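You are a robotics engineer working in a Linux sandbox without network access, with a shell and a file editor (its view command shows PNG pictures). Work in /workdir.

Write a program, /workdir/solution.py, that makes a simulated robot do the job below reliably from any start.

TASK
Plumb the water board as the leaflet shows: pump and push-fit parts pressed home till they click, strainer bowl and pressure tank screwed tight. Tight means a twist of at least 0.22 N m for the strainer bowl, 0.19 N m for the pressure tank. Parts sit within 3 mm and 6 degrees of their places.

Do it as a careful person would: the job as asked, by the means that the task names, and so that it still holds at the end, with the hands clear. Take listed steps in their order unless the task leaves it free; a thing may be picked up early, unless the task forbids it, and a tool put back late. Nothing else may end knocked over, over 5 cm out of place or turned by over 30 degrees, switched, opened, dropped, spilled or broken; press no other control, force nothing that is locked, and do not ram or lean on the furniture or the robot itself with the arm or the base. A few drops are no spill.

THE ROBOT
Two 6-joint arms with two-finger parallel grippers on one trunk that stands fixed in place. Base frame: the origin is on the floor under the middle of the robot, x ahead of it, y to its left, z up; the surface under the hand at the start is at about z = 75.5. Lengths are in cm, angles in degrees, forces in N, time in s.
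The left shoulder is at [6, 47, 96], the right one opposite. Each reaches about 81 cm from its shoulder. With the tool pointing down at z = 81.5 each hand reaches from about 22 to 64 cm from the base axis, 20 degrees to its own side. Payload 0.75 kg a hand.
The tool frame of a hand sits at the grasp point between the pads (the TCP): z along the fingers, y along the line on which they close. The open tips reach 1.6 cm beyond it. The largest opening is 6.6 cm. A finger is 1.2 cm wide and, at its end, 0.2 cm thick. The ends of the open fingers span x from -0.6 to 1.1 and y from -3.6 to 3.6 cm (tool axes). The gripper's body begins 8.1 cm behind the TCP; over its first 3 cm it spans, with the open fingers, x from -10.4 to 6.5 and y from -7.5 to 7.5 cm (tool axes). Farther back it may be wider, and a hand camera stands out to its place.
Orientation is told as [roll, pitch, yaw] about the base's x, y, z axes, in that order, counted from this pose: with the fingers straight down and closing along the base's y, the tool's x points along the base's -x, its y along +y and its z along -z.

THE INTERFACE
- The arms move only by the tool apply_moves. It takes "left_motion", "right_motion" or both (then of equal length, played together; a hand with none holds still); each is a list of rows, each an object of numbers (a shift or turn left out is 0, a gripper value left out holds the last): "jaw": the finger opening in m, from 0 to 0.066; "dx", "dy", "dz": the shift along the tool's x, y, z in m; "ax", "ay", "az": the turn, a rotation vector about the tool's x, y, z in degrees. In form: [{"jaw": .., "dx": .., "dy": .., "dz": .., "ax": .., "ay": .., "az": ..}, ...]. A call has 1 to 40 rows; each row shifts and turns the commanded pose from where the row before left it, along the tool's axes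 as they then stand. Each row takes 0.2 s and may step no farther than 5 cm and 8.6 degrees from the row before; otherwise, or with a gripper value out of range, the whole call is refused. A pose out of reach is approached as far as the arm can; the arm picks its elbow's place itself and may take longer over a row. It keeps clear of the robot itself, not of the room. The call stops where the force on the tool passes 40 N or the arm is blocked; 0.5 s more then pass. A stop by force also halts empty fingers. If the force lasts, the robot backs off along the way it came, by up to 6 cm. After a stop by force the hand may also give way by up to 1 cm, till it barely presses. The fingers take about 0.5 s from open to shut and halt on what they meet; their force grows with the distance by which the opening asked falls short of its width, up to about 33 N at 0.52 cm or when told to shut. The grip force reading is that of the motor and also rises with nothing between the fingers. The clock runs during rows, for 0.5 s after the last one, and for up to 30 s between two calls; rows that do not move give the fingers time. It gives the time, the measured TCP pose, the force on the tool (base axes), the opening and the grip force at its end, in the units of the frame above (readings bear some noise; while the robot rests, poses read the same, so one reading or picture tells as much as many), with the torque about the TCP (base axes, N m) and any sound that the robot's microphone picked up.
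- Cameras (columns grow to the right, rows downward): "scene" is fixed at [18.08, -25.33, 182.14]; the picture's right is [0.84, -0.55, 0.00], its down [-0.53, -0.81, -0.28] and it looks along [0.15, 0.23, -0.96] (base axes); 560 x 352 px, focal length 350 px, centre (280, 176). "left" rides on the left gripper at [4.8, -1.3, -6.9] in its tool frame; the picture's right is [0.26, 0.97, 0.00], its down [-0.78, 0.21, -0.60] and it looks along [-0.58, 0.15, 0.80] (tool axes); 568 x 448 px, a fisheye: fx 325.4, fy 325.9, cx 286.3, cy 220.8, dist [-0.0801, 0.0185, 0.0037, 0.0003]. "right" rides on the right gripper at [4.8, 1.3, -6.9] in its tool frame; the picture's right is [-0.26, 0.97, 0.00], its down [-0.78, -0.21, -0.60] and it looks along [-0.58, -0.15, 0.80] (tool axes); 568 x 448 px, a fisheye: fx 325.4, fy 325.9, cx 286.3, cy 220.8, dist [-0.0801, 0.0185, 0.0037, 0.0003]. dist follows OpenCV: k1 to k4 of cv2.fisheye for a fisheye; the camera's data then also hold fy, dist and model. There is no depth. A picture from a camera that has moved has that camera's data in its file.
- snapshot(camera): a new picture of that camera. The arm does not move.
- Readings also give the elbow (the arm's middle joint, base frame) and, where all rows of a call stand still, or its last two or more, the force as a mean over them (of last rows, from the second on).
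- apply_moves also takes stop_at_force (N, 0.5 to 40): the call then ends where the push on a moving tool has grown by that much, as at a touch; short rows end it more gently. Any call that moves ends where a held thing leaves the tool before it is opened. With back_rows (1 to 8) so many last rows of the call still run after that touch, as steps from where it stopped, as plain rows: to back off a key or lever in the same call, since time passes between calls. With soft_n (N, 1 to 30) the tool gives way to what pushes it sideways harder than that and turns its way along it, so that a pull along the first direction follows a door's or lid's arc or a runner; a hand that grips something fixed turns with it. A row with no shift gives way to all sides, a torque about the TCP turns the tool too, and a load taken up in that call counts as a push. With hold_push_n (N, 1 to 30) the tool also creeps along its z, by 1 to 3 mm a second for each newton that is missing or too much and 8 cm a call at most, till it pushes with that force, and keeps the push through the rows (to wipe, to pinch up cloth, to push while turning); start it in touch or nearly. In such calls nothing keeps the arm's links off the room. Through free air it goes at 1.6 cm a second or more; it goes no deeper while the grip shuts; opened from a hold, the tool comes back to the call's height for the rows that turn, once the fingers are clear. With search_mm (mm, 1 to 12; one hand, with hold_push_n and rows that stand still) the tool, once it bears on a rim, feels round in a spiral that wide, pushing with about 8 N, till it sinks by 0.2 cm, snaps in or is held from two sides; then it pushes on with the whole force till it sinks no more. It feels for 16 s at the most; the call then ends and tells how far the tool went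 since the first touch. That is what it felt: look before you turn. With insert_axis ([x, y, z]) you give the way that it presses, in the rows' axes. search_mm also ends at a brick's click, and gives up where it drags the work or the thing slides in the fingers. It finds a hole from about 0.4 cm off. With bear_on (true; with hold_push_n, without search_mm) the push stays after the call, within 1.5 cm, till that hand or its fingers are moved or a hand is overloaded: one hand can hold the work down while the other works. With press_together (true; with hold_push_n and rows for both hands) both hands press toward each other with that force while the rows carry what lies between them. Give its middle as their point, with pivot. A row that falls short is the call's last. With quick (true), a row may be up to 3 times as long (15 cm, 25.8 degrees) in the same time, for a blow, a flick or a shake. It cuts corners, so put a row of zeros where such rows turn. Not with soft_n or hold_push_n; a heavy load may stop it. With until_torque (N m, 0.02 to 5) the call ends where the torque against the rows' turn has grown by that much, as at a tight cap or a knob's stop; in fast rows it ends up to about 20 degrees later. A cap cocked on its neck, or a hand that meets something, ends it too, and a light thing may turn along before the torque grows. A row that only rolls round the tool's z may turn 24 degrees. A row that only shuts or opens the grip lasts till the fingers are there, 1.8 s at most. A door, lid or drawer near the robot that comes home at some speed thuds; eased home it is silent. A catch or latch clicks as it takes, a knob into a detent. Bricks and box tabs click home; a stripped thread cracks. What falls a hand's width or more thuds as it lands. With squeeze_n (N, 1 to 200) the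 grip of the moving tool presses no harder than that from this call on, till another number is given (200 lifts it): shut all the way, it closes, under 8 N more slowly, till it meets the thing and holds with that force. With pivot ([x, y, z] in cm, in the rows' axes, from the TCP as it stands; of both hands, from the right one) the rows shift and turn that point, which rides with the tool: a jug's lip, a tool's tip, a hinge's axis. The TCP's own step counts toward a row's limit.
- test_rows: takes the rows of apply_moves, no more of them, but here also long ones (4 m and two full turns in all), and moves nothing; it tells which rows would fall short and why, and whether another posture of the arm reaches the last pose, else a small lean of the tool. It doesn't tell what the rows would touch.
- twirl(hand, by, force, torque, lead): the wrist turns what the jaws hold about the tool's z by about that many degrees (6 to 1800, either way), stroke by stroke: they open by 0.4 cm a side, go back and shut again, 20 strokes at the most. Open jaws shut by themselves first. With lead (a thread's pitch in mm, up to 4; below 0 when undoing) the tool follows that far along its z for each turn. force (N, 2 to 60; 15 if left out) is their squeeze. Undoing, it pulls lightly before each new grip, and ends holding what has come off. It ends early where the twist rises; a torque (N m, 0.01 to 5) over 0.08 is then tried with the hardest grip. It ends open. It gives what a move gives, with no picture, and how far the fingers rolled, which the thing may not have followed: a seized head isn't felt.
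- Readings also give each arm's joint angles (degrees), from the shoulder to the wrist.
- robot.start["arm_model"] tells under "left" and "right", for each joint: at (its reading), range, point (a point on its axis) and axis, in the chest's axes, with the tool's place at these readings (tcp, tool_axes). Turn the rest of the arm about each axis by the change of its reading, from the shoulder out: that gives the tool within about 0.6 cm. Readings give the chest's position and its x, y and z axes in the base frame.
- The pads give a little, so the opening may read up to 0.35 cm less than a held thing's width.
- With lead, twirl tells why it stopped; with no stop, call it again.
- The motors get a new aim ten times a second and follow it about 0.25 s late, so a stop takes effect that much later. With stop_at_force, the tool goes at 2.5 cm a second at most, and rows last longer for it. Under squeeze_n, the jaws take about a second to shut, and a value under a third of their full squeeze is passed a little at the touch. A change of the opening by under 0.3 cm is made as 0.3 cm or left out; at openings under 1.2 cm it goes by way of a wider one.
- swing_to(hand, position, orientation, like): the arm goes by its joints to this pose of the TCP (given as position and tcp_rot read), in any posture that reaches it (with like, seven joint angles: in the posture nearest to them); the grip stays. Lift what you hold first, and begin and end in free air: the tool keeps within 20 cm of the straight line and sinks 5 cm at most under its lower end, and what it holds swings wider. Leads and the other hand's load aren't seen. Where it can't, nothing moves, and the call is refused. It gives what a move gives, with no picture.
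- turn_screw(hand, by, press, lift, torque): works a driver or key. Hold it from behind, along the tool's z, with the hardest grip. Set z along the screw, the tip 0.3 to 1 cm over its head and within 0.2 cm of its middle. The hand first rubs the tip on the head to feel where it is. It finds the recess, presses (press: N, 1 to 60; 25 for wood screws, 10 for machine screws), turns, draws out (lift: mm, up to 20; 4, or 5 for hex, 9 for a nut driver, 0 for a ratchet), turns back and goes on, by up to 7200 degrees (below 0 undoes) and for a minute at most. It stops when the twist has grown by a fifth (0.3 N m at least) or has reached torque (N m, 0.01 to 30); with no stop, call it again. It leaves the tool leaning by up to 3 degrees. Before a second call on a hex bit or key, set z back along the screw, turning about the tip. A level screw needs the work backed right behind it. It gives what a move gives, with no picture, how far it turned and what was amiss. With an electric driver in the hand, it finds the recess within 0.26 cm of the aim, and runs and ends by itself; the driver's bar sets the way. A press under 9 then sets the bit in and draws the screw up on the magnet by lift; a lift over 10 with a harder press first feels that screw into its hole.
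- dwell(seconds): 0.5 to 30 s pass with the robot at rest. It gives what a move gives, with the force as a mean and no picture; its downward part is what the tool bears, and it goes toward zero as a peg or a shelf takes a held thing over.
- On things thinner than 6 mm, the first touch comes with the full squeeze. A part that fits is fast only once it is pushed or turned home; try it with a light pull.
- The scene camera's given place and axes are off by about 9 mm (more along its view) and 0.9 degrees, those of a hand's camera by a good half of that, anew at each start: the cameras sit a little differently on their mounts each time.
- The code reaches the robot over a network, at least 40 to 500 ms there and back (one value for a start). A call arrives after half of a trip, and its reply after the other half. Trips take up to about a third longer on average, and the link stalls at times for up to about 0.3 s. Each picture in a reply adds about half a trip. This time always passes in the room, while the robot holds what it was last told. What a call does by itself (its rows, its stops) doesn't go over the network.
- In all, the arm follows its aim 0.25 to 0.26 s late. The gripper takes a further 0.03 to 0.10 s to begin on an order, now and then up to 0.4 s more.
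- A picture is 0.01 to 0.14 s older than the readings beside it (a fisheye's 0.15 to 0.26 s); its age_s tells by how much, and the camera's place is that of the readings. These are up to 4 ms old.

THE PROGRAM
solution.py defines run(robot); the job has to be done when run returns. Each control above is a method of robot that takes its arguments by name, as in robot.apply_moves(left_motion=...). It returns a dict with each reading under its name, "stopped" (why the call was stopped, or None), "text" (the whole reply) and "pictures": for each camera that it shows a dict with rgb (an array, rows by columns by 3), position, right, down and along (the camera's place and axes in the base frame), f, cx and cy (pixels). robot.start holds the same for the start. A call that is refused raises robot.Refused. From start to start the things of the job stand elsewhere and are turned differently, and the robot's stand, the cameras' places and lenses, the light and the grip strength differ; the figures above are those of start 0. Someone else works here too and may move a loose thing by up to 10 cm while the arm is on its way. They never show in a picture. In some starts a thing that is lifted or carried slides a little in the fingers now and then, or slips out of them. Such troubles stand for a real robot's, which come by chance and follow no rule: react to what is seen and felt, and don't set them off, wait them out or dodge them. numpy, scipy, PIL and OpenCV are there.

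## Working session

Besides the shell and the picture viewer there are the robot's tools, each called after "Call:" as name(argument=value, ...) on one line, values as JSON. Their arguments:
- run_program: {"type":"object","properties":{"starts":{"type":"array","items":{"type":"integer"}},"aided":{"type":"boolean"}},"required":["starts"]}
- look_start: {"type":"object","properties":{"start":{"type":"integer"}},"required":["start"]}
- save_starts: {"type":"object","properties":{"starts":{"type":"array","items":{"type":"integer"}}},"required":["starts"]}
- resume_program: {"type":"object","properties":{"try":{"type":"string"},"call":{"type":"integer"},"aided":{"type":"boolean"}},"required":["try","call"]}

Start 0 reads:
time: 0.0
left_position: [32.4, 35.25, 109.23]
left_tcp_rot: [0.2, 0.4, 0.0]
left_contact_force: [-0.1, -0.2, -0.2]
left_ft_torque: [-0.02, 0.03, -0.03]
left_width: 6.6
left_gripper_force: 0.1
left_joint angles: [24.0, -12.8, 0.0, 97.7, 0.0, 95.5, 24.0]
left_elbow: [5.3, 47.29, 126.61]
right_position: [35.26, -2.63, 97.07]
right_tcp_rot: [-0.8, 0.5, 0.1]
right_contact_force: [1.1, 0.7, 0.5]
right_ft_torque: [0.03, 0.02, -0.01]
right_width: 6.6
right_gripper_force: 0.2
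right_joint angles: [56.6, 39.0, 0.0, 48.3, 0.0, 93.7, 56.4]
right_elbow: [18.9, -27.41, 115.6]
chest position: [0.01, 0.0, 95.99]
chest axes: [[1.0, 0.0, 0.0], [0.0, 1.0, 0.0], [0.0, 0.0, 1.0]]
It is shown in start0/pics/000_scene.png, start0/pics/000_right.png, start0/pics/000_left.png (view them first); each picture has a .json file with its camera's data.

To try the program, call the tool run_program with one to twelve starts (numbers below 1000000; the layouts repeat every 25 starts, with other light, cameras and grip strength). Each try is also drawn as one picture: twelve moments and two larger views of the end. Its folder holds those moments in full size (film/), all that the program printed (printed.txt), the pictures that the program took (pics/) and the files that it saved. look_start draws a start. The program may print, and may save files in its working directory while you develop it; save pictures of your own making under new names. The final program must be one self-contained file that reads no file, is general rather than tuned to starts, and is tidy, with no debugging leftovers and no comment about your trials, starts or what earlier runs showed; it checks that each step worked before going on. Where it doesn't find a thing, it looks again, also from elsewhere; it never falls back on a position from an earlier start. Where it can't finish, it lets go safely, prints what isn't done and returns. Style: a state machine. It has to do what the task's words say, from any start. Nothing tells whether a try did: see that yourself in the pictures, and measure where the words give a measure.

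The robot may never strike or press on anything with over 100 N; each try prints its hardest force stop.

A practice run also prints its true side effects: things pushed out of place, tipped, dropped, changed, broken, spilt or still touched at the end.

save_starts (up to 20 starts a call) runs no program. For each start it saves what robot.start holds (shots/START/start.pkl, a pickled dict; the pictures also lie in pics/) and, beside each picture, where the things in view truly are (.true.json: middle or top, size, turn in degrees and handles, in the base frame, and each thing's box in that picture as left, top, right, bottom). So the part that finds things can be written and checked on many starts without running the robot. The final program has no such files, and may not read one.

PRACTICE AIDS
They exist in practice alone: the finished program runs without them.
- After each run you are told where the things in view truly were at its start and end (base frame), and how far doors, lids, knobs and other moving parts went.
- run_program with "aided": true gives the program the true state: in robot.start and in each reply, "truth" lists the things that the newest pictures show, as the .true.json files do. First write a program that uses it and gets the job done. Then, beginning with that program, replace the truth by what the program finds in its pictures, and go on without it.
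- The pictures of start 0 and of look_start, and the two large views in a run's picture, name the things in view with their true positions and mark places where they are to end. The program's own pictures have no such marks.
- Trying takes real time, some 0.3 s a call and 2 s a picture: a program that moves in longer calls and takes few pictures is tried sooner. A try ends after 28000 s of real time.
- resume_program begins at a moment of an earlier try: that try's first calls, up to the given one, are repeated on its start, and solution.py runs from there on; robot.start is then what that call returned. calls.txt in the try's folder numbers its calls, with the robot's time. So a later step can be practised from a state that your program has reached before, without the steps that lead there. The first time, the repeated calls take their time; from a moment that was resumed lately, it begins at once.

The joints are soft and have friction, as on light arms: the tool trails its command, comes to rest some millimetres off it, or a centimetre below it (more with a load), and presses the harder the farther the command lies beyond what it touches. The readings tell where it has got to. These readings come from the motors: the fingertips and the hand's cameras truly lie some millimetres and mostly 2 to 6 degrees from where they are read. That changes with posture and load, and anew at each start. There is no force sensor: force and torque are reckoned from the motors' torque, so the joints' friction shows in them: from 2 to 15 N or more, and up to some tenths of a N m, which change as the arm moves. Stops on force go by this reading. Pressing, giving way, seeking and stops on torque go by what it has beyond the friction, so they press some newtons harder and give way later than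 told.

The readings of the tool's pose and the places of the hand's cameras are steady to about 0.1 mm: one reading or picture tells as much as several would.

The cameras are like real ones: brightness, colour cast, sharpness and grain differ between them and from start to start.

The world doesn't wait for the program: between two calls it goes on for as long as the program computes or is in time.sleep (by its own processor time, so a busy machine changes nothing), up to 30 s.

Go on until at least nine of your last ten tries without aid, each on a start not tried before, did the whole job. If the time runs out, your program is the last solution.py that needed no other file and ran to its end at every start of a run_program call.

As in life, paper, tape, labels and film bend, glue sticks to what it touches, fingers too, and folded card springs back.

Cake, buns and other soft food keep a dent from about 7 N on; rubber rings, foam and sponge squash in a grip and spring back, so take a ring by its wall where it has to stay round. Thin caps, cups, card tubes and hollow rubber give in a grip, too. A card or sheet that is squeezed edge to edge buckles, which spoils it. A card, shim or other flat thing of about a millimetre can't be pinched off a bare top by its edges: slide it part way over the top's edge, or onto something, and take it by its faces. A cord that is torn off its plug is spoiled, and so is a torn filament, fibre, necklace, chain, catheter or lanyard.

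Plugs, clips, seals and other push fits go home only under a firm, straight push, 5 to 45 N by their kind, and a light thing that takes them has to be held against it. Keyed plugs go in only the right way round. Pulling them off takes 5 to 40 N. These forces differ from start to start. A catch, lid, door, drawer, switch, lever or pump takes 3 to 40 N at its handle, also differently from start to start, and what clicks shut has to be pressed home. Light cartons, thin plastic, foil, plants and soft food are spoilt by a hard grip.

```bash
cd /workdir; ls -laR . | head -50; cat start0/pics/*.json; nproc; free -g; python3 -V
```

```text
.:
total 16
drwxr-xr-x  4 agent agent 4096 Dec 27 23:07 .
drwxr-xr-x 22 root  root  4096 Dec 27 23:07 ..
drwxr-xr-x  2 agent agent 4096 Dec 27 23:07 pics
drwxr-xr-x  3 agent agent 4096 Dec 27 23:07 start0

./pics:
total 8
drwxr-xr-x 2 agent agent 4096 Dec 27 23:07 .
drwxr-xr-x 4 agent agent 4096 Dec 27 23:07 ..

./start0:
total 12
drwxr-xr-x 3 agent agent 4096 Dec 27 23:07 .
drwxr-xr-x 4 agent agent 4096 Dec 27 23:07 ..
drwxr-xr-x 2 agent agent 4096 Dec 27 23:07 pics

./start0/pics:
total 1124
drwxr-xr-x 2 agent agent   4096 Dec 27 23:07 .
drwxr-xr-x 3 agent agent   4096 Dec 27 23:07 ..
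-rw-r--r-- 1 agent agent    272 Jan  1  1970 000_left.json
-rw-r--r-- 1 agent agent 399481 Jan  1  1970 000_left.png
-rw-r--r-- 1 agent agent    271 Jan  1  1970 000_right.json
-rw-r--r-- 1 agent agent 370616 Jan  1  1970 000_right.png
-rw-r--r-- 1 agent agent    196 Jan  1  1970 000_scene.json
-rw-r--r-- 1 agent agent 352297 Jan  1  1970 000_scene.png
{"position": [27.68, 33.95, 116.18], "right": [-0.2551, 0.9669, 0.0045], "down": [0.7803, 0.2031, 0.5916], "along": [0.5711, 0.1544, -0.8062], "f": 325.4, "cx": 286.3, "cy": 220.8, "fy": 325.9, "dist": [-0.0801, 0.0185, 0.0037, 0.0003], "model": "fisheye", "age_s": 0.194}{"position": [30.44, -1.16, 104.02], "right": [0.2544, 0.967, -0.0162], "down": [0.781, -0.1956, 0.5931], "along": [0.5703, -0.1635, -0.805], "f": 325.4, "cx": 286.3, "cy": 220.8, "fy": 325.9, "dist": [-0.0801, 0.0185, 0.0037, 0.0003], "model": "fisheye", "age_s": 0.205}{"position": [18.08, -25.33, 182.14], "right": [0.8374, -0.5466, 0.0], "down": [-0.5255, -0.8051, -0.2751], "along": [0.1504, 0.2304, -0.9614], "f": 350.5, "cx": 280.0, "cy": 176.0, "age_s": 0.06}2
               total        used        free      shared  buff/cache   available
Mem:               3           0           3           0           0           3
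Swap:              0           0           0
Python 3.13.15
```

View /workdir/start0/pics/000_scene.png

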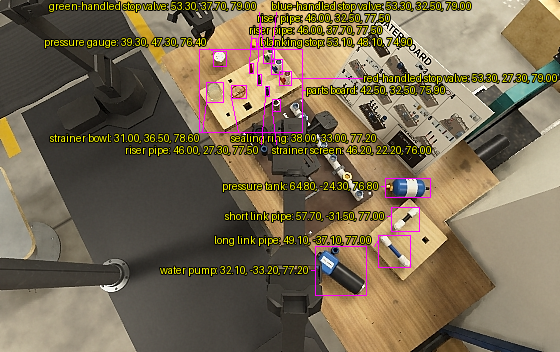

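View /workdir/start0/pics/000_right.png

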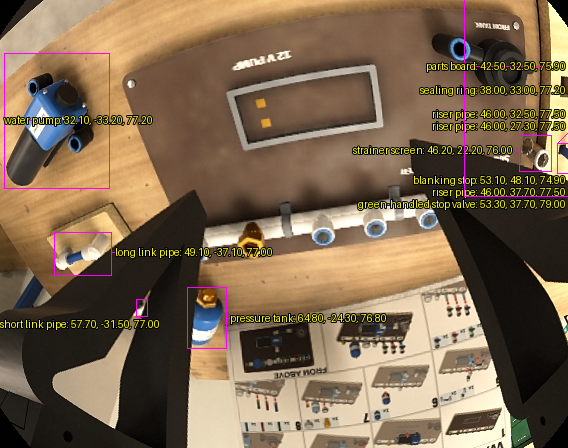

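View /workdir/start0/pics/000_left.png

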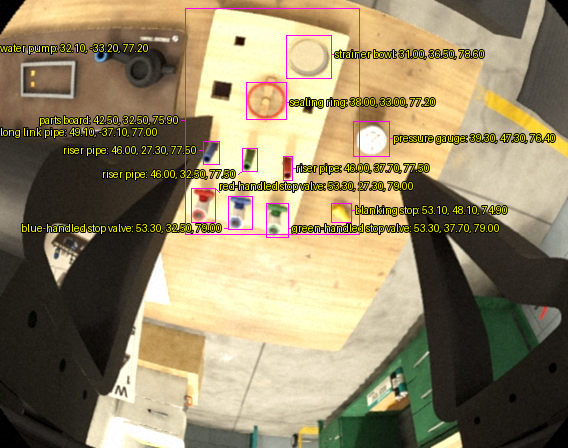

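Call:
save_starts(starts=[0,1,2,3,4,5,6,7,8,9,10,11,12,13,14,15,16,17,18,19])

```text
shots/0: start.pkl, pics/000_scene.true.json, pics/000_right.true.json, pics/000_left.true.json
shots/1: start.pkl, pics/000_scene.true.json, pics/000_right.true.json, pics/000_left.true.json
shots/2: start.pkl, pics/000_scene.true.json, pics/000_right.true.json, pics/000_left.true.json
shots/3: start.pkl, pics/000_scene.true.json, pics/000_right.true.json, pics/000_left.true.json
shots/4: start.pkl, pics/000_scene.true.json, pics/000_right.true.json, pics/000_left.true.json
shots/5: start.pkl, pics/000_scene.true.json, pics/000_right.true.json, pics/000_left.true.json
shots/6: start.pkl, pics/000_scene.true.json, pics/000_right.true.json, pics/000_left.true.json
shots/7: start.pkl, pics/000_scene.true.json, pics/000_right.true.json, pics/000_left.true.json
shots/8: start.pkl, pics/000_scene.true.json, pics/000_right.true.json, pics/000_left.true.json
shots/9: start.pkl, pics/000_scene.true.json, pics/000_right.true.json, pics/000_left.true.json
shots/10: start.pkl, pics/000_scene.true.json, pics/000_right.true.json, pics/000_left.true.json
shots/11: start.pkl, pics/000_scene.true.json, pics/000_right.true.json, pics/000_left.true.json
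shots/12: start.pkl, pics/000_scene.true.json, pics/000_right.true.json, pics/000_left.true.json
shots/13: start.pkl, pics/000_scene.true.json, pics/000_right.true.json, pics/000_left.true.json
shots/14: start.pkl, pics/000_scene.true.json, pics/000_right.true.json, pics/000_left.true.json
shots/15: start.pkl, pics/000_scene.true.json, pics/000_right.true.json, pics/000_left.true.json
shots/16: start.pkl, pics/000_scene.true.json, pics/000_right.true.json, pics/000_left.true.json
shots/17: start.pkl, pics/000_scene.true.json, pics/000_right.true.json, pics/000_left.true.json
shots/18: start.pkl, pics/000_scene.true.json, pics/000_right.true.json, pics/000_left.true.json
shots/19: start.pkl, pics/000_scene.true.json, pics/000_right.true.json, pics/000_left.true.json
```

Call:
look_start(start=1)

```text
time: 0.0
left_position: [37.37, 39.27, 100.16]
left_tcp_rot: [0.1, 0.5, -0.1]
left_contact_force: [-0.4, 0.5, 0.4]
left_ft_torque: [-0.01, 0.03, 0.01]
left_width: 6.6
left_gripper_force: 0.1
left_joint angles: [13.8, -5.3, 0.0, 107.4, 0.0, 78.4, 13.7]
left_elbow: [9.1, 46.19, 126.39]
right_position: [35.25, -3.12, 99.84]
right_tcp_rot: [-0.7, 0.5, 0.1]
right_contact_force: [-0.3, 0.7, -0.5]
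right_ft_torque: [0.01, -0.02, 0.02]
right_width: 6.6
right_gripper_force: 0.1
right_joint angles: [56.3, 38.4, 0.0, 43.9, 0.1, 98.6, 56.1]
right_elbow: [18.89, -27.58, 115.8]
chest position: [0.0, 0.0, 96.02]
chest axes: [[1.0, 0.0, 0.0], [0.0, 1.0, 0.0], [0.0, 0.0, 1.0]]
pictures: runs/002_start1/pics/000_scene.png, runs/002_start1/pics/000_right.png, runs/002_start1/pics/000_left.png
```

```bash
cd /workdir; ls shots/0 shots/0/pics; cat shots/0/pics/000_scene.true.json; echo; python3 -c "
import pickle
s=pickle.load(open('shots/0/start.pkl','rb'))
for k,v in s.items():
    if k=='pictures':
        for c,p in v.items(): print(c,{a:(b if a!='rgb' else b.shape) for a,b in p.items()})
    else: print(k,':',v)
"; pip list 2>/dev/null
```

```text
shots/0:
pics
start.pkl

shots/0/pics:
000_left.json
000_left.png
000_left.true.json
000_right.json
000_right.png
000_right.true.json
000_scene.json
000_scene.png
000_scene.true.json
{"time_s": 0.0, "things": [{"name": "sealing ring", "centre": [38.0, 33.0, 77.2], "size": [5.0, 5.0, 0.4], "yaw": -90.0, "tilt": 0, "foot_top_z": [77.0, 77.4], "box": [231, 85, 246, 98]}, {"name": "strainer screen", "centre": [46.2, 22.2, 76.0], "size": [2.4, 2.4, 4.0], "yaw": -139.0, "tilt": 0, "foot_top_z": [74.0, 78.0], "box": [272, 99, 280, 111]}, {"name": "water pump", "centre": [32.1, -33.2, 77.2], "size": [15.6, 11.2, 6.4], "yaw": -70.0, "tilt": 0, "foot_top_z": [74.0, 80.4], "box": [315, 246, 366, 295]}, {"name": "strainer bowl", "centre": [31.0, 36.5, 78.6], "size": [5.2, 5.2, 4.8], "yaw": -90.0, "tilt": 0, "foot_top_z": [76.2, 81.0], "box": [206, 82, 223, 102]}, {"name": "long link pipe", "centre": [49.1, -37.1, 77.0], "size": [11.1, 2.1, 5.1], "yaw": -83.0, "tilt": 0, "foot_top_z": [74.5, 79.6], "box": [378, 235, 410, 267]}, {"name": "short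 link pipe", "centre": [57.7, -31.5, 77.0], "size": [2.1, 9.6, 5.1], "yaw": -83.0, "tilt": 0, "foot_top_z": [74.5, 79.6], "box": [391, 207, 419, 231]}, {"name": "pressure tank", "centre": [64.8, -24.3, 76.8], "size": [5.6, 5.6, 13.4], "yaw": -35.0, "tilt": 90, "foot_top_z": [74.0, 79.6], "box": [385, 178, 430, 197]}, {"name": "pressure gauge", "centre": [39.3, 47.3, 76.4], "size": [4.2, 4.2, 4.7], "yaw": -74.0, "tilt": 0, "foot_top_z": [74.0, 78.7], "box": [213, 51, 226, 66]}, {"name": "blanking stop", "centre": [53.1, 48.1, 74.9], "size": [1.8, 1.8, 3.3], "yaw": 56.0, "tilt": 90, "foot_top_z": [74.0, 75.8], "box": [251, 38, 256, 48]}, {"name": "riser pipe", "centre": [46.0, 27.3, 77.5], "size": [1.2, 1.2, 6.2], "yaw": -90.0, "tilt": 0, "foot_top_z": [74.4, 80.6], "box": [265, 86, 269, 96]}, {"name": "riser pipe", "centre": [46.0, 37.7, 77.5], "size": [1.2, 1.2, 6.2], "yaw": -90.0, "tilt": 0, "foot_top_z": [74.4, 80.6], "box": [249, 63, 253, 73]}, {"name": "riser pipe", "centre": [46.0, 32.5, 77.5], "size": [1.2, 1.2, 6.2], "yaw": -90.0, "tilt": 0, "foot_top_z": [74.4, 80.6], "box": [257, 74, 261, 85]}, {"name": "blue-handled stop valve", "centre": [53.3, 32.5, 79.0], "size": [3.0, 3.5, 5.6], "yaw": -90.0, "tilt": 0, "foot_top_z": [76.2, 81.8], "box": [271, 59, 282, 74]}, {"name": "red-handled stop valve", "centre": [53.3, 27.3, 79.0], "size": [3.0, 3.5, 5.6], "yaw": -90.0, "tilt": 0, "foot_top_z": [76.2, 81.8], "box": [279, 71, 291, 85]}, {"name": "green-handled stop valve", "centre": [53.3, 37.7, 79.0], "size": [3.0, 3.5, 5.6], "yaw": -90.0, "tilt": 0, "foot_top_z": [76.2, 81.8], "box": [263, 48, 274, 63]}, {"name": "parts board", "centre": [42.5, 32.5, 75.9], "size": [17.0, 31.0, 3.8], "yaw": -90.0, "tilt": 0, "foot_top_z": [74.0, 77.8], "box": [199, 49, 302, 132]}]}
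stopped : None
text : time: 0.0
left_position: [32.4, 35.25, 109.23]
left_tcp_rot: [0.2, 0.4, 0.0]
left_contact_force: [-0.1, -0.2, -0.2]
left_ft_torque: [-0.02, 0.03, -0.03]
left_width: 6.6
left_gripper_force: 0.1
left_joint angles: [24.0, -12.8, 0.0, 97.7, 0.0, 95.5, 24.0]
left_elbow: [5.3, 47.29, 126.61]
right_position: [35.26, -2.63, 97.07]
right_tcp_rot: [-0.8, 0.5, 0.1]
right_contact_force: [1.1, 0.7, 0.5]
right_ft_torque: [0.03, 0.02, -0.01]
right_width: 6.6
right_gripper_force: 0.2
right_joint angles: [56.6, 39.0, 0.0, 48.3, 0.0, 93.7, 56.4]
right_elbow: [18.9, -27.41, 115.6]
chest position: [0.01, 0.0, 95.99]
chest axes: [[1.0, 0.0, 0.0], [0.0, 1.0, 0.0], [0.0, 0.0, 1.0]]
time : 0.0
left_position : [32.4, 35.25, 109.23]
left_tcp_rot : [0.2, 0.4, 0.0]
left_contact_force : [-0.1, -0.2, -0.2]
left_ft_torque : [-0.02, 0.03, -0.03]
left_width : 6.6
left_gripper_force : 0.1
left_joint angles : [24.0, -12.8, 0.0, 97.7, 0.0, 95.5, 24.0]
left_elbow : [5.3, 47.29, 126.61]
right_position : [35.26, -2.63, 97.07]
right_tcp_rot : [-0.8, 0.5, 0.1]
right_contact_force : [1.1, 0.7, 0.5]
right_ft_torque : [0.03, 0.02, -0.01]
right_width : 6.6
right_gripper_force : 0.2
right_joint angles : [56.6, 39.0, 0.0, 48.3, 0.0, 93.7, 56.4]
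right_elbow : [18.9, -27.41, 115.6]
chest position : [0.01, 0.0, 95.99]
chest axes : [[1.0, 0.0, 0.0], [0.0, 1.0, 0.0], [0.0, 0.0, 1.0]]
scene {'position': array([ 18.08, -25.33, 182.14]), 'right': array([ 0.8374, -0.5466,  0.    ]), 'down': array([-0.5255, -0.8051, -0.2751]), 'along': array([ 0.1504,  0.2304, -0.9614]), 'f': 350.5, 'cx': 280.0, 'cy': 176.0, 'age_s': 0.06, 'rgb': (352, 560, 3)}
right {'position': array([ 30.44,  -1.16, 104.02]), 'right': array([ 0.2544,  0.967 , -0.0162]), 'down': array([ 0.781 , -0.1956,  0.5931]), 'along': array([ 0.5703, -0.1635, -0.805 ]), 'f': 325.4, 'cx': 286.3, 'cy': 220.8, 'fy': 325.9, 'dist': array([-0.0801,  0.0185,  0.0037,  0.0003]), 'model': 'fisheye', 'age_s': 0.205, 'rgb': (448, 568, 3)}
left {'position': array([ 27.68,  33.95, 116.18]), 'right': array([-0.2551,  0.9669,  0.0045]), 'down': array([0.7803, 0.2031, 0.5916]), 'along': array([ 0.5711,  0.1544, -0.8062]), 'f': 325.4, 'cx': 286.3, 'cy': 220.8, 'fy': 325.9, 'dist': array([-0.0801,  0.0185,  0.0037,  0.0003]), 'model': 'fisheye', 'age_s': 0.194, 'rgb': (448, 568, 3)}
arm_model : {'left': {'at': [24.04, -12.75, 0.0, 97.73, -0.01, 95.53, 23.98], 'range': [[-175.0, 175.0], [-104.0, 70.0], [0.0, 0.0], [2.0, 178.0], [-175.0, 175.0], [-105.0, 126.0], [-175.0, 175.0]], 'point': [[6.0, 47.0, -4.8], [6.0, 47.0, 0.0], [6.0, 47.0, 0.0], [5.26, 47.33, 30.57], [23.45, 39.21, 32.32], [32.55, 35.16, 33.2], [32.46, 35.2, 22.73]], 'axis': [[0.0, 0.0, -1.0], [0.4074, 0.9132, 0.0], [0.0, 0.0, 0.0], [0.4074, 0.9132, 0.0], [-0.9097, 0.4059, -0.0875], [0.4074, 0.9133, 0.0003], [0.008, -0.0039, 1.0]], 'slides': [False, False, False, False, False, False, False], 'tcp': [32.4, 35.23, 13.23], 'tool_axes': [[-1.0, 0.0002, 0.0072], [0.0002, 1.0, 0.0039], [-0.0072, 0.0039, -1.0]]}, 'right': {'at':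 [56.6, 38.97, 0.0, 48.25, 0.02, 93.7, 56.42], 'range': [[-175.0, 175.0], [-104.0, 70.0], [0.0, 0.0], [2.0, 178.0], [-175.0, 175.0], [-105.0, 126.0], [-175.0, 175.0]], 'point': [[6.0, -47.0, -4.81], [6.0, -47.0, 0.0], [6.0, -47.0, 0.0], [18.94, -27.38, 19.58], [29.94, -10.71, 20.54], [35.43, -2.37, 21.03], [35.34, -2.51, 10.56]], 'axis': [[0.0, 0.0, 1.0], [-0.8348, 0.5506, 0.0], [0.0, 0.0, 0.0], [-0.8348, 0.5506, 0.0], [0.5499, 0.8338, 0.0484], [-0.8348, 0.5505, 0.0003], [-0.0092, -0.0134, -0.9999]], 'slides': [False, False, False, False, False, False, False], 'tcp': [35.26, -2.64, 1.06], 'tool_axes': [[-1.0, -0.0022, 0.0084], [-0.0023, 0.9999, -0.0134], [-0.0084, -0.0134, -0.9999]]}}
```

Call:
save_starts(starts=[20,21,22,23,24,25,26,27,28,29,30,31,32,33,34,35,36,37,38,39])

```text
shots/20: start.pkl, pics/000_scene.true.json, pics/000_right.true.json, pics/000_left.true.json
shots/21: start.pkl, pics/000_scene.true.json, pics/000_right.true.json, pics/000_left.true.json
shots/22: start.pkl, pics/000_scene.true.json, pics/000_right.true.json, pics/000_left.true.json
shots/23: start.pkl, pics/000_scene.true.json, pics/000_right.true.json, pics/000_left.true.json
shots/24: start.pkl, pics/000_scene.true.json, pics/000_right.true.json, pics/000_left.true.json
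shots/25: start.pkl, pics/000_scene.true.json, pics/000_right.true.json, pics/000_left.true.json
shots/26: start.pkl, pics/000_scene.true.json, pics/000_right.true.json, pics/000_left.true.json
shots/27: start.pkl, pics/000_scene.true.json, pics/000_right.true.json, pics/000_left.true.json
shots/28: start.pkl, pics/000_scene.true.json, pics/000_right.true.json, pics/000_left.true.json
shots/29: start.pkl, pics/000_scene.true.json, pics/000_right.true.json, pics/000_left.true.json
shots/30: start.pkl, pics/000_scene.true.json, pics/000_right.true.json, pics/000_left.true.json
shots/31: start.pkl, pics/000_scene.true.json, pics/000_right.true.json, pics/000_left.true.json
shots/32: start.pkl, pics/000_scene.true.json, pics/000_right.true.json, pics/000_left.true.json
shots/33: start.pkl, pics/000_scene.true.json, pics/000_right.true.json, pics/000_left.true.json
shots/34: start.pkl, pics/000_scene.true.json, pics/000_right.true.json, pics/000_left.true.json
shots/35: start.pkl, pics/000_scene.true.json, pics/000_right.true.json, pics/000_left.true.json
shots/36: start.pkl, pics/000_scene.true.json, pics/000_right.true.json, pics/000_left.true.json
shots/37: start.pkl, pics/000_scene.true.json, pics/000_right.true.json, pics/000_left.true.json
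shots/38: start.pkl, pics/000_scene.true.json, pics/000_right.true.json, pics/000_left.true.json
shots/39: start.pkl, pics/000_scene.true.json, pics/000_right.true.json, pics/000_left.true.json
```

```bash
cd /workdir; mkdir -p tmp; python3 -c "
import numpy, scipy, cv2, PIL; print(numpy.__version__, scipy.__version__, cv2.__version__, PIL.__version__)
try:
    import matplotlib; print(matplotlib.__version__)
except Exception as e: print(e)
for m in ['torch','sklearn','numba','mujoco','skimage']:
    try: __import__(m); print(m)
    except Exception as e: print(e)
from PIL import Image
im=Image.new('RGB',(560*3,352*4))
for i in range(12):
    im.paste(Image.open(f'shots/{i}/pics/000_scene.png'),((i%3)*560,(i//3)*352))
im.save('tmp/m.png')
Image.open('shots/0/pics/000_right.png').rotate(180).resize((568*3,448*3),Image.BICUBIC).save('tmp/a.png')
"; which gcc g++ cc
```

```text
2.3.5 1.16.1 4.12.0 12.3.0
No module named 'matplotlib'
No module named 'torch'
No module named 'sklearn'
No module named 'numba'
mujoco
No module named 'skimage'which: no gcc in (/usr/local/sbin:/usr/local/bin:/usr/sbin:/usr/bin:/sbin:/bin)
which: no g++ in (/usr/local/sbin:/usr/local/bin:/usr/sbin:/usr/bin:/sbin:/bin)
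which: no cc in (/usr/local/sbin:/usr/local/bin:/usr/sbin:/usr/bin:/sbin:/bin)
```

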